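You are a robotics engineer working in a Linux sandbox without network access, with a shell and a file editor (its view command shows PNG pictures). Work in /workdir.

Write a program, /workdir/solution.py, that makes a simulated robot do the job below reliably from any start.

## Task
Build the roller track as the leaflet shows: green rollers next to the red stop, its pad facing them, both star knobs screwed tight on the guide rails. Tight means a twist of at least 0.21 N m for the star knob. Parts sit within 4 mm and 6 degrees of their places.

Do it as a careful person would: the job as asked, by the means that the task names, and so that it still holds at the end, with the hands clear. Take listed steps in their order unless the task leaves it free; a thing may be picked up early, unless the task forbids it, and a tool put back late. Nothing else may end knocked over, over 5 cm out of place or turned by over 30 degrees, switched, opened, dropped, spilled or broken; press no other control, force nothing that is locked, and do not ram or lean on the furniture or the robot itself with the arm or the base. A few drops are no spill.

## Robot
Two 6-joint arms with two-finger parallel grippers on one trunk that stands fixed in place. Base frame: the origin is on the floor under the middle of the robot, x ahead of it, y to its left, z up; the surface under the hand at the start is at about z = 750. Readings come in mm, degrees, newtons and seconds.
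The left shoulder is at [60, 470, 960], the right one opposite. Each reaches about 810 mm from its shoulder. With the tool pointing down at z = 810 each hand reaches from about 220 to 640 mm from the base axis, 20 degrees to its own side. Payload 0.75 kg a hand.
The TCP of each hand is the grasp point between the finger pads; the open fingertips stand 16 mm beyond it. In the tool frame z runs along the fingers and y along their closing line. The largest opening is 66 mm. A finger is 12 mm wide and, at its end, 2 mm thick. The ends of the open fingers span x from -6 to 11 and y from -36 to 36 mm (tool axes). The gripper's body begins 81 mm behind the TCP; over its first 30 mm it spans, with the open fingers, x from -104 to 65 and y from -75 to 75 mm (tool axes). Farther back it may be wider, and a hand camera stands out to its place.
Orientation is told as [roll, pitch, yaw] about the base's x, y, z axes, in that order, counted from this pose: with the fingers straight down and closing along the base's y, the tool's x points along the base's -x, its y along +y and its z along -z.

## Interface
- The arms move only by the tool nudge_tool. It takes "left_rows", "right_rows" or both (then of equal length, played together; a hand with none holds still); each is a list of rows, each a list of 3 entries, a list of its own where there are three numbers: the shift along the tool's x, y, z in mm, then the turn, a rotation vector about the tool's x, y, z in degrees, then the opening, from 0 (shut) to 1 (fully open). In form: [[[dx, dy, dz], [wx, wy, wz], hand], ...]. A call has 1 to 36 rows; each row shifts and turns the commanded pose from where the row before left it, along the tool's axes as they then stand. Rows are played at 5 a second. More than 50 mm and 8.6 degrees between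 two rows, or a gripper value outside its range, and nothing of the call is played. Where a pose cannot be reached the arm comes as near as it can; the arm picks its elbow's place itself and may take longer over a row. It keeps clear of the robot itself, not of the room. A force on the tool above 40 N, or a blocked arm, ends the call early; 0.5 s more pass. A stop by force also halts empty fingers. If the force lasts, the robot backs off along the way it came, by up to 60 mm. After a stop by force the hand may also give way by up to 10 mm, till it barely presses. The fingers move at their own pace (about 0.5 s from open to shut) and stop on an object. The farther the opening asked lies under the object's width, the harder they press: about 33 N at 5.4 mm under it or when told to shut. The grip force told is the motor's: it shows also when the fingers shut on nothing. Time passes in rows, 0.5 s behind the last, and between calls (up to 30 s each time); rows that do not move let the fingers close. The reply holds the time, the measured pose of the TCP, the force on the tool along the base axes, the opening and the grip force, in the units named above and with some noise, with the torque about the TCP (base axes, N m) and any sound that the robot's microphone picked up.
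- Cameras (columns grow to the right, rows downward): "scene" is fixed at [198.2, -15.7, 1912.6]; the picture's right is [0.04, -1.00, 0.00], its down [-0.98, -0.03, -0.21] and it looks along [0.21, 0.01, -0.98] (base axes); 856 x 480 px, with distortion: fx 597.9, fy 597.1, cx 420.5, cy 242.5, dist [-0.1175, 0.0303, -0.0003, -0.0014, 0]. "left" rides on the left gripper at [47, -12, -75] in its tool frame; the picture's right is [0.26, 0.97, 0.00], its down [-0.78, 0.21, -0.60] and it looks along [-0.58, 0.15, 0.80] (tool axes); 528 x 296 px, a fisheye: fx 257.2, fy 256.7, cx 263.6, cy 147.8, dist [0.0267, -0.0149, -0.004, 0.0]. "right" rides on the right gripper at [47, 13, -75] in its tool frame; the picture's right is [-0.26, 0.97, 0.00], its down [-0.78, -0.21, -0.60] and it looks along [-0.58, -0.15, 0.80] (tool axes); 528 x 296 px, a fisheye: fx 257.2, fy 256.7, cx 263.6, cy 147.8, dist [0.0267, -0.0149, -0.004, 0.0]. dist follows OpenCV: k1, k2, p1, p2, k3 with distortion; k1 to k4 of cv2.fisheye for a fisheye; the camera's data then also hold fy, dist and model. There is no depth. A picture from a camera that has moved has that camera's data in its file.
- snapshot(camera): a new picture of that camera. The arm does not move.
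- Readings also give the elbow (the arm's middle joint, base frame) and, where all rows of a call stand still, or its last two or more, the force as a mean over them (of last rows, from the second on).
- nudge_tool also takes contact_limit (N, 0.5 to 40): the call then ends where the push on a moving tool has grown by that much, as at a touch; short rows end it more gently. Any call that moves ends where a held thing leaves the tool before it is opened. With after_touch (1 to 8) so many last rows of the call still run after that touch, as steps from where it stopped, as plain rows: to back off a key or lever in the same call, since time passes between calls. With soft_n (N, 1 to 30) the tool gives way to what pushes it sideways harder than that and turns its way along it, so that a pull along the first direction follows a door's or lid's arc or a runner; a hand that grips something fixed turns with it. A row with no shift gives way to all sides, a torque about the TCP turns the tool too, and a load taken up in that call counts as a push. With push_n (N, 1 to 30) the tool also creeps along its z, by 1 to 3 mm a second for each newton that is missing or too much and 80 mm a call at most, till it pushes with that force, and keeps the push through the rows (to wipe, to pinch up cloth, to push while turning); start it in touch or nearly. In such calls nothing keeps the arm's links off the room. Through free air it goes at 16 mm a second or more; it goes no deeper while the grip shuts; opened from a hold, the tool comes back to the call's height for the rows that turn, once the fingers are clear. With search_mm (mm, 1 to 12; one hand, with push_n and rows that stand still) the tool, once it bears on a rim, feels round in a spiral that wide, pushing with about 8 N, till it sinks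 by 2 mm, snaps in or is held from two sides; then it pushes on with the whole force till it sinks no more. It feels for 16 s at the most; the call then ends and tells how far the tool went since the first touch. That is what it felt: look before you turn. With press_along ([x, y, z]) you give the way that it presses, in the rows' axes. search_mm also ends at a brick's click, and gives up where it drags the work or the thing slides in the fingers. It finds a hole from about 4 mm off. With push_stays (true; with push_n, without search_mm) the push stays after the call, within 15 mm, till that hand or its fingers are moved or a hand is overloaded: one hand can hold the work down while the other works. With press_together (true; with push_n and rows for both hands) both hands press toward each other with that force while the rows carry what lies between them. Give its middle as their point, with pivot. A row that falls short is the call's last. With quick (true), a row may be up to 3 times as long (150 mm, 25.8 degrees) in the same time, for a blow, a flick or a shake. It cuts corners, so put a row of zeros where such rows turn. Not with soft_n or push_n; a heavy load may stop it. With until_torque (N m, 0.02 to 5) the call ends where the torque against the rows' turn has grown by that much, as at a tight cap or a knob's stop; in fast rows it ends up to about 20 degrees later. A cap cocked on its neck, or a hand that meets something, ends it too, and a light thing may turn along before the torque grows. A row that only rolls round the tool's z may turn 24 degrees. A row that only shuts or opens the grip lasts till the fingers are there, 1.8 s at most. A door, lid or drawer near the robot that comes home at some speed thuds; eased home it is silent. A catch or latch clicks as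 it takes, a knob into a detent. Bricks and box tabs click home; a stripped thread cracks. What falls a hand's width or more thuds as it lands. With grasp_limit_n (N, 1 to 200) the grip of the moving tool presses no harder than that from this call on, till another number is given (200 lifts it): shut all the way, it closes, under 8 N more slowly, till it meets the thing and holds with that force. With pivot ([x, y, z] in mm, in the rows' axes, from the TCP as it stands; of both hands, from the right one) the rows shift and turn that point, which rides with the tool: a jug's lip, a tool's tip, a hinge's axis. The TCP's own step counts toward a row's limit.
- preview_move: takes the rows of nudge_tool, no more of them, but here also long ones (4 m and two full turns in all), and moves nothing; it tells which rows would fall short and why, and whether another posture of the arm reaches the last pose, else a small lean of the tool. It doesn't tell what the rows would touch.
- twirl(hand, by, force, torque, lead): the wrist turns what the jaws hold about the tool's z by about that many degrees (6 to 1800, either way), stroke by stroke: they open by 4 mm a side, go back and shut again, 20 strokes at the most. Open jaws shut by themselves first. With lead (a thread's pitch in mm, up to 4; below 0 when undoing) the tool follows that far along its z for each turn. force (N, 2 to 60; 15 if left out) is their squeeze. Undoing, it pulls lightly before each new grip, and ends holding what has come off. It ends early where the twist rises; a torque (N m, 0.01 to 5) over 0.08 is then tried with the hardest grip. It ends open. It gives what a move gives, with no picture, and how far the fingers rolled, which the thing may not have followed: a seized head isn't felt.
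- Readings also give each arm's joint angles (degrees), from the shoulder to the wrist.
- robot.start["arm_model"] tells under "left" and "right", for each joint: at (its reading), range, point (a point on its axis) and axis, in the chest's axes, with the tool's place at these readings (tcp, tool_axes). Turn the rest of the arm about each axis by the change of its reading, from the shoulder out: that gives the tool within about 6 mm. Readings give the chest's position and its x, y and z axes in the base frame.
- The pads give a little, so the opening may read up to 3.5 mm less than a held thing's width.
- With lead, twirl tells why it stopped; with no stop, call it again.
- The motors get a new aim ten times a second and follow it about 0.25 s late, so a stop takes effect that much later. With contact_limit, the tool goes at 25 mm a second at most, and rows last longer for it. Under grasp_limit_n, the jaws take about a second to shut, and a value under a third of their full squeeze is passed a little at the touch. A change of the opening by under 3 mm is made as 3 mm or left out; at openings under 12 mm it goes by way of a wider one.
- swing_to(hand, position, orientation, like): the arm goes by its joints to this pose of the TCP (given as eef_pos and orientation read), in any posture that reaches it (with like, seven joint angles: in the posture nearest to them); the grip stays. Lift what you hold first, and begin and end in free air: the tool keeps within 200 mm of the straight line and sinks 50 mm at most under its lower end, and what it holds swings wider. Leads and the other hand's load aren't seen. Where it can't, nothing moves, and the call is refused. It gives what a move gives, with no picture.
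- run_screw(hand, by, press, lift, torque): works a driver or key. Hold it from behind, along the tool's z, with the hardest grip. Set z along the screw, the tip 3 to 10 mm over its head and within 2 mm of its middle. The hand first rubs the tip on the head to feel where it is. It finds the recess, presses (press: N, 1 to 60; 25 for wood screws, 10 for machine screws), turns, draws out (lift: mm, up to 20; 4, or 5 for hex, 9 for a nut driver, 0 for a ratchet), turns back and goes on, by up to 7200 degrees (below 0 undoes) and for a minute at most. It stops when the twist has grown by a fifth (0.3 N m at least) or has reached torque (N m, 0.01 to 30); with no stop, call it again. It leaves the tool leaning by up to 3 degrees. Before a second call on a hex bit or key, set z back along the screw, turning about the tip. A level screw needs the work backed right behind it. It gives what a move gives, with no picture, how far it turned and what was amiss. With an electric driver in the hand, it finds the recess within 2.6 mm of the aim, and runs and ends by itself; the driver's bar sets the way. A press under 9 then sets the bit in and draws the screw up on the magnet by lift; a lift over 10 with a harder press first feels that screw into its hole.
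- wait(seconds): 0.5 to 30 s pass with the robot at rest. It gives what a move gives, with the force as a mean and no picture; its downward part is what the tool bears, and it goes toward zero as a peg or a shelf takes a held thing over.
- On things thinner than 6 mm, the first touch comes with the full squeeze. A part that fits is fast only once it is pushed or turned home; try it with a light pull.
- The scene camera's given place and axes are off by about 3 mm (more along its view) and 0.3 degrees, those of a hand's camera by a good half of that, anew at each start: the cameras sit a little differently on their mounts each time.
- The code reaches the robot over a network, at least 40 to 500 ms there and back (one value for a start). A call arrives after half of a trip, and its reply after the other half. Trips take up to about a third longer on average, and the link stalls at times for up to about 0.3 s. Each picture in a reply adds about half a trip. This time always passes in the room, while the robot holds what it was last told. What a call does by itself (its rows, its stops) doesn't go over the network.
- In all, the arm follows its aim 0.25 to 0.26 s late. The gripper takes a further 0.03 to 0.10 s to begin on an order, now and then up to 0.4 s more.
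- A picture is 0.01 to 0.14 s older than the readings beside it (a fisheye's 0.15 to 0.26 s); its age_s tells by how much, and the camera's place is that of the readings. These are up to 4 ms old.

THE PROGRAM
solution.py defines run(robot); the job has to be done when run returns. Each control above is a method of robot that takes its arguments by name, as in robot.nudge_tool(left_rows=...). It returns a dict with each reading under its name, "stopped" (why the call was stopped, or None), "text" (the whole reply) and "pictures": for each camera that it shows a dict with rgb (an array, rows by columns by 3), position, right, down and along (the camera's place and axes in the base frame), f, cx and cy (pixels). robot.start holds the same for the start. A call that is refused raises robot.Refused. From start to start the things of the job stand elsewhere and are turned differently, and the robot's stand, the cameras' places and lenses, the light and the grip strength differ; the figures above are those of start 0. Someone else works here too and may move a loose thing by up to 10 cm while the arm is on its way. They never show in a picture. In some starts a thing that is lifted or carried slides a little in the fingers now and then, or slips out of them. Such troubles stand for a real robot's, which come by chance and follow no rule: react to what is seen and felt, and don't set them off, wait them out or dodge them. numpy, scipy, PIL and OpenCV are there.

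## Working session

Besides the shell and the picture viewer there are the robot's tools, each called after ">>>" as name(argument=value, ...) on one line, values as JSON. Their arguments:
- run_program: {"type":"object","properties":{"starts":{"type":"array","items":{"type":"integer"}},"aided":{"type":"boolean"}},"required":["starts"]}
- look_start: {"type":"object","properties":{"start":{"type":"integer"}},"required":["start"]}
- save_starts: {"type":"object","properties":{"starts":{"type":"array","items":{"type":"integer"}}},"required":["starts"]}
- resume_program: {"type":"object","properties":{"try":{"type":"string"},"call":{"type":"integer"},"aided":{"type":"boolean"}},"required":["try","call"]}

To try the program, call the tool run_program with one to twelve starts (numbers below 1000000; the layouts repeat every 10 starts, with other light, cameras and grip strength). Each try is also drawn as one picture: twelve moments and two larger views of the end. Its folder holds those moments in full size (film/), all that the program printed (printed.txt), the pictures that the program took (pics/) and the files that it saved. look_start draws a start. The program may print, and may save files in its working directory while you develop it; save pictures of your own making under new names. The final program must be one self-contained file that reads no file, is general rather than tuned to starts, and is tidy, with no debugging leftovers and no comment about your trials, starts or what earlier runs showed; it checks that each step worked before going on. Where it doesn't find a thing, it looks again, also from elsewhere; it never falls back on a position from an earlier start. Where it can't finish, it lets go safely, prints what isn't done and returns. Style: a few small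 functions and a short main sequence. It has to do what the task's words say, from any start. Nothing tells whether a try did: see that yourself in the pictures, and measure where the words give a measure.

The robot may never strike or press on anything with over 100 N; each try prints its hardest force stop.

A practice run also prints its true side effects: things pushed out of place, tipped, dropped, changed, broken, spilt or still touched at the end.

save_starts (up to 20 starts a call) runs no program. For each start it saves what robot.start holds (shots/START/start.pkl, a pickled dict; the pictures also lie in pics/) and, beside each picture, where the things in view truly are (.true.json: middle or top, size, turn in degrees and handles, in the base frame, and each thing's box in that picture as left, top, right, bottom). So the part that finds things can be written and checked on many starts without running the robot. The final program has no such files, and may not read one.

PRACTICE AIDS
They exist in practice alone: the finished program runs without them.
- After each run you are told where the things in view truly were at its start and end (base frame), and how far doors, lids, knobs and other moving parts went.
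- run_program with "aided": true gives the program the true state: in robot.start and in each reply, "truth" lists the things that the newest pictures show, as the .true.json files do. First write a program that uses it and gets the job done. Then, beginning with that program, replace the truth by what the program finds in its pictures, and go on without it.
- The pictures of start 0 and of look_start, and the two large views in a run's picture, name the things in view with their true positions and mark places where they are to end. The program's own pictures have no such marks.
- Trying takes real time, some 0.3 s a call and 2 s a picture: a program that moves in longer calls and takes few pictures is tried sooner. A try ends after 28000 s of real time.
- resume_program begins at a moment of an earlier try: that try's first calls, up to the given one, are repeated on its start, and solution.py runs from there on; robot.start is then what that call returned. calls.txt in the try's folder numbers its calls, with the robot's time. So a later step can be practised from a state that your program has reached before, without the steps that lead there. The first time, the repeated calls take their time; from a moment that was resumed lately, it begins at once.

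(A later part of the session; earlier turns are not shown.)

```bash
cd /workdir && ls -la src dev runs && wc -l src/* && cat src/a_geometry* src/b_shapes* src/c_parts*
```

```text
dev:
total 460
drwxr-xr-x 3 agent agent   4096 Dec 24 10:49 .
drwxr-xr-x 9 agent agent   4096 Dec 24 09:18 ..
-rw-r--r-- 1 agent agent   3825 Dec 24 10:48 S.py
-rw-r--r-- 1 agent agent   2220 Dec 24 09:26 arm0.py
-rw-r--r-- 1 agent agent   2197 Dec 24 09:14 ba0.py
-rw-r--r-- 1 agent agent   3096 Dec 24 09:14 base0.py
-rw-r--r-- 1 agent agent    479 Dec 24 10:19 cache.py
-rw-r--r-- 1 agent agent 290067 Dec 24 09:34 cal.pkl
-rw-r--r-- 1 agent agent   1254 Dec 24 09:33 cal.py
-rw-r--r-- 1 agent agent   1968 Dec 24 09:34 cal2.py
-rw-r--r-- 1 agent agent    736 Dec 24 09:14 cam0.py
-rw-r--r-- 1 agent agent   1094 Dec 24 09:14 cams3.pkl
-rw-r--r-- 1 agent agent    844 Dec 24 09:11 e1.py
-rw-r--r-- 1 agent agent    987 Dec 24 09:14 e2.py
-rw-r--r-- 1 agent agent   1230 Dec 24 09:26 e3.py
-rw-r--r-- 1 agent agent    712 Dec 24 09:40 e4.py
-rw-r--r-- 1 agent agent    251 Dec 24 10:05 e5.py
-rw-r--r-- 1 agent agent    266 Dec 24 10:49 e6.py
-rw-r--r-- 1 agent agent    790 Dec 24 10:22 ed.py
-rw-r--r-- 1 agent agent   1174 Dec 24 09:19 fing.py
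-rw-r--r-- 1 agent agent   1599 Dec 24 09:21 fing2.py
-rw-r--r-- 1 agent agent   1478 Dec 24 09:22 frm.py
-rwxr-xr-x 1 agent agent    240 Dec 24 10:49 go
-rw-r--r-- 1 agent agent   1076 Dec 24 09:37 hand0.py
-rw-r--r-- 1 agent agent    555 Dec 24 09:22 hv.py
-rw-r--r-- 1 agent agent    553 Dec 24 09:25 jac.py
-rw-r--r-- 1 agent agent   1379 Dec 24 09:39 lag.py
-rw-r--r-- 1 agent agent    498 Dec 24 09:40 lag2.py
-rwxr-xr-x 1 agent agent     80 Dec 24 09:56 mk
-rw-r--r-- 1 agent agent    836 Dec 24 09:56 mock.py
drwxr-xr-x 2 agent agent   4096 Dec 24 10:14 old
-rw-r--r-- 1 agent agent    664 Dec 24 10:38 p1.py
-rwxr-xr-x 1 agent agent    173 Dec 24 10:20 par
-rw-r--r-- 1 agent agent   2642 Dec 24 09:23 prt.py
-rw-r--r-- 1 agent agent   2345 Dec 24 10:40 rec.py
-rw-r--r-- 1 agent agent   2725 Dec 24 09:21 refine.py
-rw-r--r-- 1 agent agent    240 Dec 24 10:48 sh.py
-rw-r--r-- 1 agent agent    797 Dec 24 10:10 sv.py
-rw-r--r-- 1 agent agent    709 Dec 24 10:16 t.py
-rw-r--r-- 1 agent agent    857 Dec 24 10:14 t2.py
-rw-r--r-- 1 agent agent    459 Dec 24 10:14 t3.py
-rw-r--r-- 1 agent agent    477 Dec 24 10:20 t4.py
-rw-r--r-- 1 agent agent    600 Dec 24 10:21 t5.py
-rw-r--r-- 1 agent agent    838 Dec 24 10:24 t6.py
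-rw-r--r-- 1 agent agent   1620 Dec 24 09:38 util.py

runs:
total 92
drwxr-xr-x 23 agent agent 4096 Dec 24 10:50 .
drwxr-xr-x  9 agent agent 4096 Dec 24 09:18 ..
drwxr-xr-x  3 agent agent 4096 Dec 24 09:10 002_start2
drwxr-xr-x  4 agent agent 4096 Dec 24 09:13 003_start0
drwxr-xr-x  4 agent agent 4096 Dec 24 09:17 004_start0
drwxr-xr-x  4 agent agent 4096 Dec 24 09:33 005_start0
drwxr-xr-x  4 agent agent 4096 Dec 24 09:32 005_start7
drwxr-xr-x  4 agent agent 4096 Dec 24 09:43 006_start0
drwxr-xr-x  4 agent agent 4096 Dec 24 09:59 007_start14
drwxr-xr-x  4 agent agent 4096 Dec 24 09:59 007_start2
drwxr-xr-x  4 agent agent 4096 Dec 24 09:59 007_start9
drwxr-xr-x  4 agent agent 4096 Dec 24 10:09 008_start20
drwxr-xr-x  4 agent agent 4096 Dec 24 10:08 008_start21
drwxr-xr-x  4 agent agent 4096 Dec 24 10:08 008_start22
drwxr-xr-x  4 agent agent 4096 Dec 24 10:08 008_start23
drwxr-xr-x  4 agent agent 4096 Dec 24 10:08 008_start24
drwxr-xr-x  4 agent agent 4096 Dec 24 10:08 008_start25
drwxr-xr-x  4 agent agent 4096 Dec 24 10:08 008_start26
drwxr-xr-x  4 agent agent 4096 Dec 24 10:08 008_start27
drwxr-xr-x  4 agent agent 4096 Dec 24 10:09 008_start28
drwxr-xr-x  4 agent agent 4096 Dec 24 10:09 008_start29
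drwxr-xr-x  4 agent agent 4096 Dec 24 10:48 009_start26
drwxr-xr-x  4 agent agent 4096 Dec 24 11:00 010_start26

src:
total 92
drwxr-xr-x 2 agent agent  4096 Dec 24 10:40 .
drwxr-xr-x 9 agent agent  4096 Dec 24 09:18 ..
-rw-r--r-- 1 agent agent  2071 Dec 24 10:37 a_geometry.py
-rw-r--r-- 1 agent agent  3496 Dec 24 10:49 b_shapes.py
-rw-r--r-- 1 agent agent  4159 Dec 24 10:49 c_parts.py
-rw-r--r-- 1 agent agent  9428 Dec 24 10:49 d_vision.py
-rw-r--r-- 1 agent agent  1935 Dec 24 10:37 e_kinematics.py
-rw-r--r-- 1 agent agent  8915 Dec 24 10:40 f_arm.py
-rw-r--r-- 1 agent agent  3105 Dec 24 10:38 g_room.py
-rw-r--r-- 1 agent agent  3628 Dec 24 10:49 h_search.py
-rw-r--r-- 1 agent agent 12083 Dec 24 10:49 i_bench.py
-rw-r--r-- 1 agent agent  7087 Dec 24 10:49 j_routes.py
-rw-r--r-- 1 agent agent  7983 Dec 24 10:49 k_handling.py
-rw-r--r-- 1 agent agent  3992 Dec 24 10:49 l_job.py
   84 src/a_geometry.py
   67 src/b_shapes.py
   70 src/c_parts.py
  186 src/d_vision.py
   43 src/e_kinematics.py
  180 src/f_arm.py
   66 src/g_room.py
   71 src/h_search.py
  229 src/i_bench.py
  122 src/j_routes.py
  190 src/k_handling.py
   92 src/l_job.py
 1400 total
"""Builds the roller track: steel rollers, green rollers, end stop, guide rails, star knobs.

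Lengths are in mm and angles in degrees; poses are 4 x 4 matrices.
"""
import copy
import functools
import itertools
from collections import namedtuple

import cv2
import numpy as np
from scipy.linalg import block_diag, eigh
from scipy.ndimage import distance_transform_edt
from scipy.sparse.csgraph import dijkstra
from scipy.spatial import ConvexHull
from scipy.spatial.distance import cdist
from scipy.spatial.transform import Rotation

# ---------------------------------------------------------------- geometry

X, Y, Z = np.eye(3)
DOWN = np.diag([-1.0, 1.0, -1.0])
norm = np.linalg.norm


def unit(v):
    return np.asarray(v, float) / (norm(v, axis=-1, keepdims=True) + 1e-12)


def rot(vector):
    return cv2.Rodrigues(np.radians(np.asarray(vector, float)))[0]


def rotvec(R):
    return np.degrees(Rotation.from_matrix(R).as_rotvec())


def pose(p=(0, 0, 0), R=np.eye(3)):
    T = np.eye(4)
    T[:3, :3], T[:3, 3] = R, p
    return T


def turned(vector):
    return pose(R=rot(vector))


def inv(T):
    return pose(-T[:3, :3].T @ T[:3, 3], T[:3, :3].T)


def apply(T, points):
    return np.asarray(points, float) @ T[:3, :3].T + T[:3, 3]


def moved(T, shift, turn=(0, 0, 0)):
    """T shifted along the outer axes and turned about its own origin."""
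    return pose(T[:3, 3] + shift, rot(turn) @ T[:3, :3])


def difference(A, B):
    """The shift and turn with which moved() takes B to A."""
    return np.r_[A[:3, 3] - B[:3, 3], rotvec(A[:3, :3] @ B[:3, :3].T)]


def between(A, B, share):
    d = difference(B, A) * share
    return moved(A, d[:3], d[3:])


def angle(a, b):
    return np.degrees(np.arccos(np.clip(unit(a) @ unit(b), -1, 1)))


def heading(v):
    return np.degrees(np.arctan2(v[1], v[0]))


def doubt(shift, turn, axes=np.eye(3)):
    """The covariance of a pose, from its spread along and about the given axes."""
    spread = np.kron(np.eye(2), axes) * (np.r_[shift * np.ones(3), turn * np.ones(3)] + 1e-3)
    return spread @ spread.T


# ---------------------------------------------------------------- shapes

def box(xs, ys, zs):
    return np.array(list(itertools.product(xs, ys, zs)), float)


def lathe(profile, at=(0, 0), sides=20):
    """Corners of a round solid about z, from (radius, height) pairs."""
    a = np.arange(sides) * 2 * np.pi / sides
    return np.vstack([np.c_[at[0] + r * np.cos(a), at[1] + r * np.sin(a), np.full(sides, z)] for r, z in profile])


class Shape:
    """A thing made of convex solids, each given as (colour, corners)."""

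    def __init__(self, solids, step=1.0, spacing=3.0, creases=True):
        self.spacing, self.splits = spacing, []
        self.corners = np.vstack([corners for _, corners in solids])
        self.solids, self.radius = solids, norm(self.corners, axis=1).max()
        self.planes, edges, colours = [], [], []
        for colour, corners in solids:
            hull = ConvexHull(corners)
            self.planes.append(np.unique(hull.equations.round(5), axis=0))
            for face, others in enumerate(hull.neighbors):
                for k, other in enumerate(others):
                    m, n = hull.equations[[face, other], :3]
                    if other > face and m @ n < 0.9999:
                        a, b = corners[np.delete(hull.simplices[face], k)]
                        count = max(1, round(norm(b - a) / step))
                        edges += [(a + (b - a) * (i + 0.5) / count, (b - a) / count, m, n) for i in range(count)]
                        colours += [colour] * count
            self.splits.append(len(colours))
        self.splits.pop()
        self.points, self.steps, self.side_a, self.side_b = np.transpose(edges, (1, 0, 2))
        self.colours = np.array(colours)
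        self.sharp = creases & (np.sum(self.side_a * self.side_b, 1) < 0.85)
        self.rank = np.arange(len(colours)) * 0.618034 % 1
        self.exposed = self.distance(self.points + 0.8 * unit(self.side_a + self.side_b)) > 0.3
        self.exposed &= self.colours != "mirror"
        for a, b in ((self.side_a, self.side_b), (self.side_b, self.side_a)):
            beyond = self.points + 0.7 * unit(b - a * np.sum(a * b, 1)[:, None]) - 0.3 * a
            self.exposed &= (self.distance(beyond) > -0.1) | (self.colours != "steel") | ~self.sharp

    def distance(self, points):
        """About how far points lie outside the shape."""
        return np.min([np.max(points @ p[:, :3].T + p[:, 3], axis=-1) for p in self.planes], axis=0)

    def hides(self, eye, points, grown=-0.3):
        """Which points the shape hides from the eye."""
        hidden = np.zeros(len(points), bool)
        for p in self.planes:
            slope = (points - eye) @ p[:, :3].T + 1e-9
            t = (grown - p[:, :3] @ eye - p[:, 3]) / slope
            enter, leave = np.where(slope < 0, t, 0).max(1), np.where(slope > 0, t, 1).min(1)
            hidden |= np.maximum(enter, 0) < np.minimum(leave, 1)
        return hidden

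    def edges(self, eye, spacing):
        """Edge samples seen from the eye, about spacing (radians) apart, and which of them are outline."""
        sight = self.points - eye
        a, b = np.sum(self.side_a * sight, 1) < 0, np.sum(self.side_b * sight, 1) < 0
        length = norm(np.cross(self.steps, sight), axis=1) / np.sum(sight ** 2, 1)
        seen = np.flatnonzero(((a != b) | (a & self.sharp)) & self.exposed & (self.rank < length / spacing))
        seen = seen[~self.hides(eye, self.points[seen])]
        return seen, (a != b)[seen]


def finger_shape(side):
    wedge = np.vstack([box((-1.15, 8.7), (0, 2), [16]), box([-26], (6.8, 25), [-53.4]), [18, 6.8, -43.4], [18.7, 23, -33.4]])
    root = pose([0, 0, -51.1], rot(3.2 * X))
    bulge = apply(root, lathe([(9, 7.5), (9, 26.3)], (18.85, 0), 28)[:, [0, 2, 1]])
    plate = apply(root, box((-10, 19.4), (7.5, 26.3), (-30, -5)))
    return Shape([("dark", c * [1, side, 1]) for c in (wedge, bulge, plate)], step=0.6, creases=False)


TABLE, BOARD_TOP = 750.0, 762.0
WALL_TOP, STUD_TOP = 50.0, 82.0
NOTCHES, STOP_SLOT = [-150, -98, -46, 6, 58, 110], 156
STUD_X, PIN_X, RAIL_Y = -30, 120, 80


def frame_shape():
    solids = []
    cuts = [(-180, 0, 0)] + [(x, 6.3, 3.3) for x in NOTCHES] + [(STOP_SLOT, 9.5, 6.5), (180, 0, 0)]
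    for s in (1, -1):
        ledge = (62.2 * s, 70 * s)
        solids.append(("blue", box((-180, 180), (70 * s, 98 * s), (0, WALL_TOP))))
        metal = [np.vstack([box((a + mouth_a, b - mouth_b), ledge, [WALL_TOP]),
                            box((a + gap_a, b - gap_b), ledge, (0, WALL_TOP - 3))])
                 for (a, mouth_a, gap_a), (b, mouth_b, gap_b) in zip(cuts, cuts[1:])]
        metal += [box((-170, 130), ledge, (0, 40)), box((130, 175), ledge, (0, 31))]
        metal += [lathe([(2.6, 49), (2.6, STUD_TOP)], (STUD_X, RAIL_Y * s), 12)]
        metal += [lathe([(2.9, 49), (2.9, 62), (1.5, 66)], (x, RAIL_Y * s), 12) for x in (-PIN_X, PIN_X)]
        solids += [("steel", corners) for corners in metal]
    return Shape(solids + [("steel", box((-180, 180), (-62.2, 62.2), (0, 7.5)))], step=1.5)


def roller_shape(colour):
    solids = [(colour, lathe([(15, -57), (15, 57)], sides=32)), ("steel", lathe([(2.5, -68), (2.5, 68)], sides=12))]
    solids += [("dark", lathe([(15, 57 * s), (14.3, 60 * s)], sides=32)) for s in (1, -1)]
    return Shape([(c, corners[:, [2, 0, 1]]) for c, corners in solids])


def knob_shape():
    solids = [lathe([(8.6, -13), (8.6, 2)]), lathe([(13.4, 0.5), (13.4, 11.5), (6, 13)])]
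    solids += [lathe([(3.7, 0), (4.8, 1.2), (4.8, 10.6), (3.7, 11.8)], 11.8 * rot(60 * k * Z)[:2, 0], 12) for k in range(6)]
    return Shape([("dark", corners) for corners in solids], step=0.7, spacing=2, creases=False)


def fittings_shape():
    """What stands on the board besides the parts, and the room behind it where the leaflet leans."""
    solids = [np.vstack([box((190, 400), (-360, 360), [-12]), box((280, 400), (-360, 360), [260])])]
    solids += [box((20, 120), (y - 8, y + 8), (0, 13)) for y in (-370, -400)]
    solids += [box((x - 6, x + 6), (y + 15 * side, y + 21 * side), (0, 13))
               for x in (-124, -36, 36, 124) for y in (265, 330, 395) for side in (1, -1)]
    return Shape([("wood", corners) for corners in solids], step=50)


HAND_BODY = [((-26, 26), (-75, 75), (-112, -81)), ((-104, -26), (-25, 25), (-135, -81)),
             ((26, 65), (-24, 24), (-100, -72)), ((-34, 34), (-40, 40), (-240, -112))]
SHAPES = {
    "board": Shape([("wood", box((-180, 180), (-450, 450), (-12, 0)))], step=2, spacing=5),
    "fittings": fittings_shape(), "frame": frame_shape(), "steel": roller_shape("mirror"), "green": roller_shape("green"), "knob": knob_shape(),
    "stop": Shape([("red", box((-68, 68), (-6, 6), (-30, 30))), ("dark", box((-49.5, 49.5), (5, 13.7), (2, 26)))]),
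    "rail": Shape([("yellow", box((-140, 140), (-15, 15), (-10, 10)))]
                  + [("dark", lathe([(3.5, -10.05), (3.5, 10.05)], (x, 0))) for x in (-PIN_X, STUD_X, PIN_X)]),
    "finger+": finger_shape(1), "finger-": finger_shape(-1),
    "hand": Shape([("dark", box(*sides)) for sides in HAND_BODY], step=10),
    "link": Shape([("dark", lathe([(34, -30), (34, 320)], sides=8))], step=20),
}
COUNTS = {"rail": 2, "stop": 1, "green": 2, "knob": 2, "steel": 4}
# The ways in which a part can lie: its turn, the height of its middle, and the turn about z after which it looks the same.
RESTS = {"steel": [(0 * X, 15, 180)], "green": [(0 * X, 15, 180)], "rail": [(0 * X, 10, 360), (90 * X, 15, 360)],
         "stop": [(0 * X, 30, 360), (90 * X, 6, 360), (-90 * X, 13.7, 360), (180 * X, 30, 360)],
         "knob": [(0 * X, 13, 60), (90 * X, 15, 360), (180 * X, 13, 60)]}
```

```bash
cd /workdir && cat src/d_vision* src/e_kinematics*
```

```text
# ---------------------------------------------------------------- pictures

# Weights on log(rgb) that rise when a thing of that colour is entered.
TINTS = {"blue": (-1, 0, 1), "yellow": (0, 1.5, -1), "red": (1, -1, 0), "green": (-0.5, 1, -0.5),
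         "dark": (-0.2, -0.2, -0.2), "wood": (1, 0, -1), "steel": (0, 0, 0)}
LEAST_TINT = {"red": 0.25, "green": 0.15}


class Thing:
    """A shape at a pose, with the doubt about that pose and how well the last pictures bore it out."""

    def __init__(self, kind, T, unsure=doubt(0, 0)):
        self.kind, self.shape, self.T, self.doubt = kind, SHAPES[kind], T, unsure
        self.support = self.evidence = self.samples = 0


class View:
    """A picture; its camera sits at mount on a carrier whose pose is T (an arm's joints read q)."""

    def __init__(self, picture, T, mount=np.eye(4), unsure=doubt(0, 0), q=None):
        self.lens, self.T, self.mount, self.doubt, self.q = picture, T, mount, unsure, q
        self.rgb = cv2.GaussianBlur(picture["rgb"].astype(np.float32), (0, 0), 0.7)
        self.free = np.zeros(self.rgb.shape[:2], np.uint8)
        self.free[2:-2, 2:-2] = 1
        if picture["model"] == "fisheye":
            rows, columns = np.indices(self.free.shape)
            self.free[np.hypot(columns - picture["cx"], rows - picture["cy"]) > 1.07 * picture["f"]] = 0

    @property
    def camera(self):
        return self.T @ self.mount

    @property
    def eye(self):
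        return self.camera[:3, 3]

    def project(self, points):
        x, y, z = np.moveaxis(apply(inv(self.camera), points), -1, 0)
        k = self.lens["dist"]
        if self.lens["model"] == "fisheye":
            r = np.hypot(x, y) + 1e-9
            t = np.minimum(np.arctan2(r, z), 1.5)
            s = t * np.polyval([k[3], k[2], k[1], k[0], 1], t * t) / r
            a, b = x * s, y * s
        else:
            z = np.maximum(z, 0.6 * np.hypot(x, y))
            x, y = x / z, y / z
            r2 = x * x + y * y
            s = np.polyval([k[4], k[1], k[0], 1], r2)
            a = x * s + 2 * k[2] * x * y + k[3] * (r2 + 2 * x * x)
            b = y * s + 2 * k[3] * x * y + k[2] * (r2 + 2 * y * y)
        return np.stack([a * self.lens["f"] + self.lens["cx"], b * self.lens["fy"] + self.lens["cy"]], -1)

    def rays(self, pixels):
        c = self.lens
        K = np.array([[c["f"], 0, c["cx"]], [0, c["fy"], c["cy"]], [0, 0, 1]])
        undo = cv2.fisheye.undistortPoints if c["model"] == "fisheye" else cv2.undistortPoints
        flat = undo(np.array(pixels, float).reshape(-1, 1, 2), K, np.array(c["dist"], float)).reshape(-1, 2)
        return unit(np.c_[flat, np.ones(len(flat))]) @ self.camera[:3, :3].T

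    def on_level(self, pixels, z):
        rays = self.rays(pixels)
        return self.eye + rays * (z - self.eye[2]) / np.minimum(rays[:, 2:], -1e-3)

    def silhouette(self, shape, T, grown=0):
        mask = np.zeros(self.free.shape, np.uint8)
        for points in np.split(apply(T, shape.points), shape.splits):
            points = points[unit(points - self.eye) @ self.camera[:3, 2] > 0.3]
            if len(points):
                cv2.fillConvexPoly(mask, cv2.convexHull((self.project(points) * 8).astype(np.int32)), 1, shift=3)
        return cv2.dilate(mask, np.ones((2 * grown + 1,) * 2, np.uint8)) > 0

    def cover(self, shape, T, grown=3):
        self.free[self.silhouette(shape, T, grown)] = 0


def camera_pose(picture):
    u, _, v = np.linalg.svd(np.array([picture["right"], picture["down"], picture["along"]]).T)
    return pose(picture["position"], u @ v)


def sample(image, pixels):
    """Image values at pixels (any leading shape); 0 outside."""
    flat = pixels.reshape(-1, 2).astype(np.float32)
    grid = np.pad(flat, ((0, 512 - len(flat) % 512), (0, 0))).reshape(-1, 512, 2)
    values = cv2.remap(image, grid, None, cv2.INTER_LINEAR)
    return values.reshape((-1,) + image.shape[2:])[:len(flat)].reshape(pixels.shape[:-1] + image.shape[2:])


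def may_hide(eye, front, back):
    a, b = front.T[:3, 3] - eye, back.T[:3, 3] - eye
    return np.radians(angle(a, b)) < front.shape.radius / norm(a) + back.shape.radius / norm(b)


def edge_samples(view, shape, T):
    """The edge samples that face a view: their numbers, which are outline, their pixels, and the way out across each."""
    seen, outline = shape.edges(apply(inv(T), view.eye), shape.spacing / view.lens["f"])
    nudges = np.stack([0 * shape.steps[seen], shape.steps[seen], shape.side_a[seen] + shape.side_b[seen]])
    pixels, ahead, outside = view.project(apply(T, shape.points[seen] + 0.1 * nudges))
    across = unit(ahead - pixels)[:, ::-1] * [1, -1]
    return seen, outline, pixels, across * np.where(np.sum(across * (outside - pixels), 1) < 0, -1, 1)[:, None]


class Matches:
    """The picture's edges that lie within reach pixels across each visible edge sample of a thing."""

    def __init__(self, view, thing, others, reach):
        seen, outline, pixels, across = edge_samples(view, thing.shape, thing.T)
        keep = sample(view.free, pixels) > 0
        for other in others:
            if other is not thing and keep.any() and may_hide(view.eye, other, thing):
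                points = apply(inv(other.T) @ thing.T, thing.shape.points[seen[keep]])
                keep[keep] = ~other.shape.hides(apply(inv(other.T), view.eye), points, -1)
        self.view, self.thing = view, thing
        self.points, self.pixels, self.across = thing.shape.points[seen[keep]], pixels[keep], across[keep]
        tint = np.array([TINTS[c] for c in thing.shape.colours[seen[keep]]]).reshape(-1, 3) * outline[keep, None]
        self.offsets, self.strengths = self.peaks(self.across[:, ::-1] * [1, -1], tint, int(reach) + 3)

    def peaks(self, along, tint, half):
        steps = np.arange(-half, half + 1.0)
        line = self.pixels[:, None] + steps[:, None] * self.across[:, None]
        rgb = sum(sample(self.view.rgb, line + k * along[:, None]) for k in (-1, 0, 1)) / 3
        slope = norm(rgb[:, 2:] - rgb[:, :-2], axis=2)
        before, here, after = slope[:, :-2], slope[:, 1:-1], slope[:, 2:]
        shade = np.einsum("nsc,nc->ns", np.log(rgb + 12), tint)
        entering = np.clip(0.1 + (shade[:, :-4] - shade[:, 4:]) / 0.12, 0, 1)
        strength = here ** 2 / (here ** 2 + 14 ** 2) * np.where(tint.any(1)[:, None], entering, 0.7)
        strength *= (here >= before) & (here > after) & (sample(self.view.free, line[:, 2:-2]) > 0)
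        offset = steps[2:-2] + np.clip(0.5 * (after - before) / np.maximum(2 * here - before - after, 1e-6), -1, 1)
        best = np.argsort(-strength, axis=1)[:, :4]
        return np.take_along_axis(offset, best, 1), np.take_along_axis(strength, best, 1) ** 2

    def pull(self, blur):
        """Each sample's place, its pixel gradient in space, its way to the picture's edge, and a weight."""
        points = apply(self.thing.T, self.points)
        pixels = self.view.project(points[:, None] + 0.01 * np.eye(4, 3, -1))
        here = np.einsum("nkc,nc->nk", pixels - self.pixels[:, None], self.across)
        gaps = self.offsets - here[:, :1]
        shares = self.strengths * np.exp(-0.5 * (gaps / blur) ** 2)
        total = shares.sum(1) + 1e-9
        return points, (here[:, 1:] - here[:, :1]) * 100, (shares * gaps).sum(1) / total, total / (total + 0.15)


def fit(views, things, reach=8.0, blockers=()):
    """Moves views and things, each within its doubt, until the things' edges lie on the pictures' edges."""
    bodies = list(views) + list(things)
    priors = [b.T for b in bodies]
    while True:
        matches = [Matches(v, t, list(things) + list(blockers), reach) for v in views for t in things]
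        for blur in np.array([0.5, 0.42, 0.35, 0.3]) * max(reach, 2.6):
            covariance = fit_step(bodies, priors, [m for m in matches if len(m.points)], blur)
        if reach < 2.6:
            break
        reach *= 0.55
    for i, body in enumerate(bodies):
        body.doubt = covariance[6 * i:6 * i + 6, 6 * i:6 * i + 6]
    for thing in things:
        _, gradients, _, weights = (np.concatenate(x) for x in zip(*[m.pull(1.0) for m in matches if m.thing is thing]))
        thing.samples, thing.support = len(weights), support(unit(gradients), weights / 0.85)
        thing.evidence = np.sum(weights - 0.3)


def support(ways, weights):
    """The share of edge samples that found an edge: of all, and of those that face the worst way."""
    overall = weights.sum() / (len(weights) + 3)
    worst = eigh(ways.T * weights @ ways + overall * np.eye(3), ways.T @ ways + np.eye(3), eigvals_only=True)[0]
    return np.sqrt(overall * max(worst, 0))


def fit_step(bodies, priors, matches, blur):
    H = block_diag(*[np.linalg.inv(b.doubt) for b in bodies])
    g = H @ np.concatenate([difference(prior, b.T) for b, prior in zip(bodies, priors)])
    for m in matches:
        points, gradient, gap, weight = m.pull(blur)
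        J = np.zeros((len(points), len(g)))
        for body, sign in ((m.thing, 1), (m.view, -1)):
            i = 6 * bodies.index(body)
            J[:, i:i + 6] = sign * np.c_[gradient, np.radians(np.cross(points - body.T[:3, 3], gradient))]
        H += J.T * weight @ J / max(blur, 2.0) ** 2
        g += J.T @ (weight * gap) / max(blur, 2.0) ** 2
    covariance = np.linalg.inv(H)
    for body, step in zip(bodies, (covariance @ g).reshape(-1, 6)):
        body.T = moved(body.T, step[:3], step[3:])
    return covariance


# ---------------------------------------------------------------- kinematics

UPPER_ARM, UPPER_BEND, FOREARM, HAND_LENGTH = 305.94, 11.31, 300.0, 200.0
JOINT_LOW = np.array([-175, -104, 11.5, -175, -105, -175])
JOINT_HIGH = np.array([175, 70, 178, 175, 126, 175])
STRAIGHT_ELBOW = 30.0


def about(axis, angles):
    K, a = np.cross(np.eye(3), axis), np.radians(angles)[..., None, None]
    return np.eye(3) + np.sin(a) * K + (1 - np.cos(a)) * (K @ K)


def joint_frames(shoulder, q):
    """A point and the axis of each joint, and the tool's pose."""
    base = rot(q[0] * Z)
    fore = base @ rot((q[1] + q[2]) * Y)
    rolled = fore @ rot(q[3] * Z)
    tool = rolled @ rot(q[4] * Y) @ rot(q[5] * Z)
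    elbow = shoulder + UPPER_ARM * (base @ rot((q[1] + UPPER_BEND) * Y))[:, 2]
    wrist = elbow + FOREARM * fore[:, 2]
    return (np.array([shoulder, shoulder, elbow, wrist, wrist, wrist]),
            np.array([Z, base[:, 1], base[:, 1], fore[:, 2], rolled[:, 1], tool[:, 2]]),
            pose(wrist + HAND_LENGTH * tool[:, 2], tool))


def forward(shoulder, q):
    return joint_frames(shoulder, q)[2]


def inverse(shoulder, T):
    """Joint angles for tool poses (any leading shape); out of reach the elbow comes out straight."""
    wrist = T[..., :3, 3] - HAND_LENGTH * T[..., :3, 2] - shoulder
    d = norm(wrist, axis=-1)
    turn, dip = np.degrees(np.arctan2(wrist[..., 1], wrist[..., 0])), np.degrees(np.arccos(wrist[..., 2] / d))
    a, b = (np.degrees(np.arccos(np.clip((near ** 2 + d * d - far ** 2) / (2 * near * d), -1, 1)))
            for near, far in ((UPPER_ARM, FOREARM), (FOREARM, UPPER_ARM)))
    M = about(Y, -dip - b) @ about(Z, -turn) @ T[..., :3, :3]
    hand = np.degrees([np.arctan2(M[..., 1, 2], M[..., 0, 2]), np.arccos(np.clip(M[..., 2, 2], -1, 1)),
                       np.arctan2(M[..., 2, 1], -M[..., 2, 0])])
    return np.stack([turn, dip - a - UPPER_BEND, a + b + UPPER_BEND, *hand], -1)
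```

```bash
cd /workdir && cat src/f_arm* src/g_room*
```

```text
# ---------------------------------------------------------------- arms

WIDE_OPEN = 66.0
SAFE_HEIGHT = 875.0
FOLDED = np.array([0, -45, 125, 0, 100, 0.0])
# How far an arm may be off: joint zeros, then shift and turn of its base, of its tool, and of the tool at one spot.
ARM_DOUBT = block_diag(np.diag([1.2, 1.2, 1.2, 2.5, 2.5, 2.5]) ** 2, doubt(7, 0.4), doubt(1, 0.3), doubt(0.6, 0.15))
SOFTNESS = np.array([0.3, 0.35, 0.28, 1.5, 0.55, 2.0])  # degrees per N m


class Snag(Exception):
    """A step did not go as it should."""


def lag(q, way):
    """How far the command must lead joints that last moved that way (-1 to 1), for their friction and sag."""
    stretch = UPPER_ARM * np.sin(np.radians(q[1] + UPPER_BEND)) + FOREARM * np.sin(np.radians(q[1] + q[2])) - 250
    return way * np.array([0.1, 0.52 + 0.001 * stretch, 0.38, 0.17, 0.16, 0.15]) - [0, 0.0025 * stretch, 0, 0, 0, 0]


def error_poses(errors):
    base, tool, spot = (pose(e[:3], rot(e[3:])) for e in errors[6:].reshape(3, 6))
    return base, tool @ spot


class Arm:
    """One arm. Its poses are true ones: what its camera sees teaches it how far its readings are off."""

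    def __init__(self, robot, hand):
        self.robot, self.hand, self.other = robot, hand, None
        self.side = 1 if hand == "left" else -1
        self.shoulder = np.array([60, 470 * self.side, 960.0])
        self.errors, self.doubt = np.zeros(len(ARM_DOUBT)), ARM_DOUBT.copy()
        self.grip = WIDE_OPEN
        self.part = self.grasp = self.load = None  # what the hand holds, how, and its pose on the tool
        self.note(robot.start)
        self.aim = self.q
        self.mount = self.camera_mount(robot.start["pictures"][hand])

    def note(self, reply):
        R = Rotation.from_euler("xyz", reply[self.hand + "_orientation"], degrees=True).as_matrix() @ DOWN
        self.q = inverse(self.shoulder, pose(reply[self.hand + "_eef_pos"], R))
        self.opening = reply[self.hand + "_opening"]

    def fingers(self, T=np.eye(4)):
        return [Thing(kind, T @ pose(s * self.opening / 2 * Y)) for kind, s in (("finger+", 1), ("finger-", -1))]

    def camera_mount(self, picture):
        """The camera's pose on the tool, from where it sees the fingers."""
        told = inv(forward(self.shoulder, self.q)) @ camera_pose(picture)
        view = View(picture, told, unsure=doubt(2, 0.05))
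        fit([view], self.fingers(), 24)
        return view.T

    def tool_at(self, q, errors):
        base, tool = error_poses(errors)
        return base @ forward(self.shoulder, q + errors[:6]) @ tool

    @property
    def T(self):
        return self.tool_at(self.q, self.errors)

    def joints(self, T):
        base, tool = error_poses(self.errors)
        return inverse(self.shoulder, inv(base) @ T @ inv(tool)) - self.errors[:6]

    def slopes(self, q):
        """How the tool's pose changes with each of the arm's errors."""
        T = self.tool_at(q, self.errors)
        return np.transpose([difference(self.tool_at(q, self.errors + d), T) * 100 for d in np.eye(len(self.errors)) / 100])

    def forget_spot(self):
        self.errors[-6:] = self.doubt[-6:] = self.doubt[:, -6:] = 0
        self.doubt[-6:, -6:] = ARM_DOUBT[-6:, -6:]

    def learn(self, view, things, reach=10.0, blockers=()):
        """Fits a view from this hand and the things in it, and takes over the tool pose that comes out."""
        J = self.slopes(view.q)
        view.T, view.doubt = self.tool_at(view.q, self.errors), J @ self.doubt @ J.T
        expected = view.doubt
        fit([view], things, np.clip(2 * np.sqrt(np.diag(expected) @ [1, 1, 1, 20, 20, 20]), reach, 40), blockers)
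        gain = self.doubt @ J.T @ np.linalg.inv(expected)
        self.doubt = self.doubt - gain @ (expected - view.doubt) @ gain.T
        self.doubt[-6:, -6:] += ARM_DOUBT[-6:, -6:] / 4
        for _ in range(2):
            self.errors = self.errors + gain @ difference(view.T, self.tool_at(view.q, self.errors))

    def outline(self, q):
        """The things that this arm is made of, for telling what it hides."""
        points, T = joint_frames(self.shoulder, q + self.errors[:6])[0], self.tool_at(q, self.errors)
        links = [pose(a, rot(heading(b - a) * Z) @ rot(angle(b - a, Z) * Y)) for a, b in (points[1:3], points[2:4])]
        return self.fingers(T) + [Thing("hand", T)] + [Thing("link", link) for link in links]

    def rows(self, joints, force=(0, 0, 0)):
        """Rows that lead through these joint readings, ending with a force on whatever stops the tool there."""
        way = np.clip((self.aim - self.q - lag(self.q, 0)) / (lag(self.q, 1) - lag(self.q, 0)), -1, 1)
        aims = [self.aim]
        for before, q in zip([self.q, *joints], joints):
            way = np.clip(way + (q - before) / 0.05, -1, 1)
            self.lead = lag(q, way)
            aims.append(q + self.lead)
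        points, axes, T = joint_frames(self.shoulder, joints[-1])
        give = SOFTNESS * np.sum(axes * np.cross(T[:3, 3] - points, force), 1) / 1000
        aims += [aims[-1] + give * share for share in (0.5, 1) if give.any()]
        self.aim = aims[-1]
        poses = [forward(self.shoulder, q) for q in aims]
        steps = [inv(A) @ B for A, B in zip(poses, poses[1:])]
        return [[S[:3, 3].tolist(), rotvec(S[:3, :3]).tolist(), self.grip / WIDE_OPEN] for S in steps] + self.still()

    def still(self, count=1):
        return [[[0, 0, 0], [0, 0, 0], self.grip / WIDE_OPEN]] * count

    def call(self, control, **arguments):
        reply = getattr(self.robot, control)(**arguments)
        self.note(reply)
        self.other.note(reply)
        return reply

    def play(self, rows, other_rows=None, **options):
        for first in range(0, len(rows), 36):
            some = {arm.hand + "_rows": r[first:first + 36] for arm, r in ((self, rows), (self.other, other_rows)) if r}
            reply = self.call("nudge_tool", **some, **options)
            trouble = reply["stopped"] or next((key for key in reply if "out of reach" in key), None)
            if trouble:
                self.aim = self.q
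                raise Snag(trouble)
        return reply

    def follow(self, joints, pace, force=None):
        """Goes through the joint readings at pace mm a row; with a force it expects to end in touch."""
        joints = np.array([self.q, *joints])
        poses = [forward(self.shoulder, q) for q in joints]
        steps = [difference(B, A) for A, B in zip(poses, poses[1:])]
        time = np.cumsum([0] + [max(norm(d[:3]) / pace, norm(d[3:]) / 7, 1e-6) for d in steps])
        ticks = np.linspace(0, time[-1], int(time[-1]) + 2)[1:]
        joints = np.transpose([np.interp(ticks, time, column) for column in joints.T])
        self.play(self.rows(joints, np.zeros(3) if force is None else force))
        if force is None:
            self.aim = self.q + self.lead

    def line(self, T, pace=10, force=None):
        here = self.T
        self.follow([self.joints(between(here, T, share)) for share in np.linspace(0.2, 1, 5)], pace, force)

    def settle(self, T, within=0.8, tries=4):
        """Goes straight to a pose and corrects what the soft joints leave over."""
        for _ in range(tries):
            self.line(T)
            if norm(difference(T, self.T) * [1, 1, 0.5, 0.3, 0.3, 1]) < within:
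                break

    def lifted(self, T):
        """A pose raised until the hand and its load clear all on the table, and drawn in if that is too far to reach."""
        points = [SHAPES["hand"].corners, box((-6, 11), (-36, 36), [16])]
        points += [apply(self.load.T, self.load.shape.corners)] if self.load else []
        T = moved(T, max(0, SAFE_HEIGHT - apply(T, np.vstack(points))[:, 2].min()) * Z)
        while self.joints(T)[2] < STRAIGHT_ELBOW:
            T = moved(T, 2 * unit((self.shoulder - apply(T, -HAND_LENGTH * Z)) * [1, 1, 0]))
        return T

    def travel(self, T):
        """Goes up, across and down to a pose; the wrist crosses in a straight line."""
        ends = [self.lifted(self.T), self.lifted(T)]
        qa, qb = (self.joints(E) for E in ends)
        wa, wb = (apply(forward(self.shoulder, q), -HAND_LENGTH * Z) for q in (qa, qb))
        poses = [between(self.T, ends[0], share) for share in (0.25, 0.5, 0.75)]
        for share in np.linspace(0, 1, 25):
            q = qa + share * (qb - qa)
            upper = inverse(self.shoulder, pose(wa + share * (wb - wa) + HAND_LENGTH * Z))[:3]
            q[4] = np.clip(q[4] + q[1:3].sum() - upper[1:].sum(), min(qa[4], qb[4]), JOINT_HIGH[4] - 3)
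            poses.append(self.lifted(self.tool_at(np.r_[upper, q[3:]], self.errors)))
        poses += [between(ends[1], T, share) for share in (0.25, 0.5, 0.75, 1)]
        self.follow(self.joints(np.array(poses)), 36)
        self.forget_spot()

        self.grip = float(min(opening, WIDE_OPEN))
        self.play(self.still())


# ---------------------------------------------------------------- free room

CELL, MAP_CORNER, MAP_SIZE = 2.0, np.array([60.0, -800.0]), (420, 800)
MAP_POINTS = np.stack(np.indices(MAP_SIZE), -1) * CELL + MAP_CORNER
FINGER_POINTS = np.vstack([box(xs, ys, [z]) for xs, ys, z in (
    ((-6, 2, 10), (0, 3), 16), ((-6, 2, 11), (0, 7), 6), ((-10, 2, 13), (2, 12), -8),
    ((-16, 0, 16), (4, 20), -25), ((-27, 0, 28), (7, 27), -50))])
BODY_POINTS = np.vstack([box(*(np.linspace(a, b, (b - a) // step + 2) for (a, b), step in zip(sides, (28, 28, 70))))
                         for sides in HAND_BODY])


def finger_points(opening):
    return np.concatenate([(FINGER_POINTS + opening / 2 * Y) * [1, side, 1] for side in (1, -1)], axis=-2)


def cells(points):
    return tuple(np.clip(np.round((points[..., k] - MAP_CORNER[k]) / CELL), 0, MAP_SIZE[k] - 1).astype(int) for k in (0, 1))


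def height_map(things):
    """The top of these things over each cell of the table."""
    heights = np.full(MAP_SIZE, TABLE, np.float32)
    for thing in things:
        for (_, corners), planes in zip(thing.shape.solids, thing.shape.planes):
            patch = tuple(slice(k.min(), k.max() + 1) for k in cells(apply(thing.T, corners)))
            planes = planes @ inv(thing.T)
            upward = planes[:, 2] > 0
            z = -(MAP_POINTS[patch] @ planes[:, :2].T + planes[:, 3]) / (planes[:, 2] + np.where(upward, 1e-6, -1e-6))
            top = z[..., upward].min(-1)
            heights[patch] = np.maximum(heights[patch], top * (top > z[..., ~upward].max(-1)))
    return heights


def grown(image, by):
    return cv2.dilate(image, cv2.getStructuringElement(cv2.MORPH_ELLIPSE, (2 * round(by / CELL) + 1,) * 2))


def strain(q):
    """How awkward postures are; infinite beyond what the arm does well."""
    room = np.minimum(q - [-100, -90, STRAIGHT_ELBOW + 7, -110, 14, -168], [100, 64, 168, 110, 121, 168] - q)
    return np.where(room.min(-1) > 0, np.exp(-abs(room) / 10) @ [1, 1, 3, 1, 1, 1], np.inf)


class Room:
    """Where a hand fits in among some things."""

    def __init__(self, things):
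        self.heights = height_map(things)
        self.near, self.about, self.far = (grown(self.heights, by) for by in (2, 6, 16))

    def effort(self, arm, tools, openings=WIDE_OPEN):
        """How hard each tool pose is to take; infinite if it is out of reach or the hand would touch something."""
        efforts = strain(arm.joints(tools))
        able = np.isfinite(efforts)
        tools, fingers = tools[able], finger_points(np.broadcast_to(openings, able.shape)[able, None, None])

        def above(points, heights):
            points = points @ tools[:, :3, :3].transpose(0, 2, 1) + tools[:, None, :3, 3]
            return np.min(points[..., 2] - heights[cells(points)], axis=1)

        tips, around, body = above(fingers, self.near), above(fingers, self.about), above(BODY_POINTS, self.far)
        cramp = np.exp(-abs(tips) / 1.5) * 2 + 0.7 * (around < 0) + 2 * np.exp(-abs(body) / 8)
        efforts[able] += np.where((tips > 0.8) & (body > 4), cramp, np.inf)
        return efforts
```

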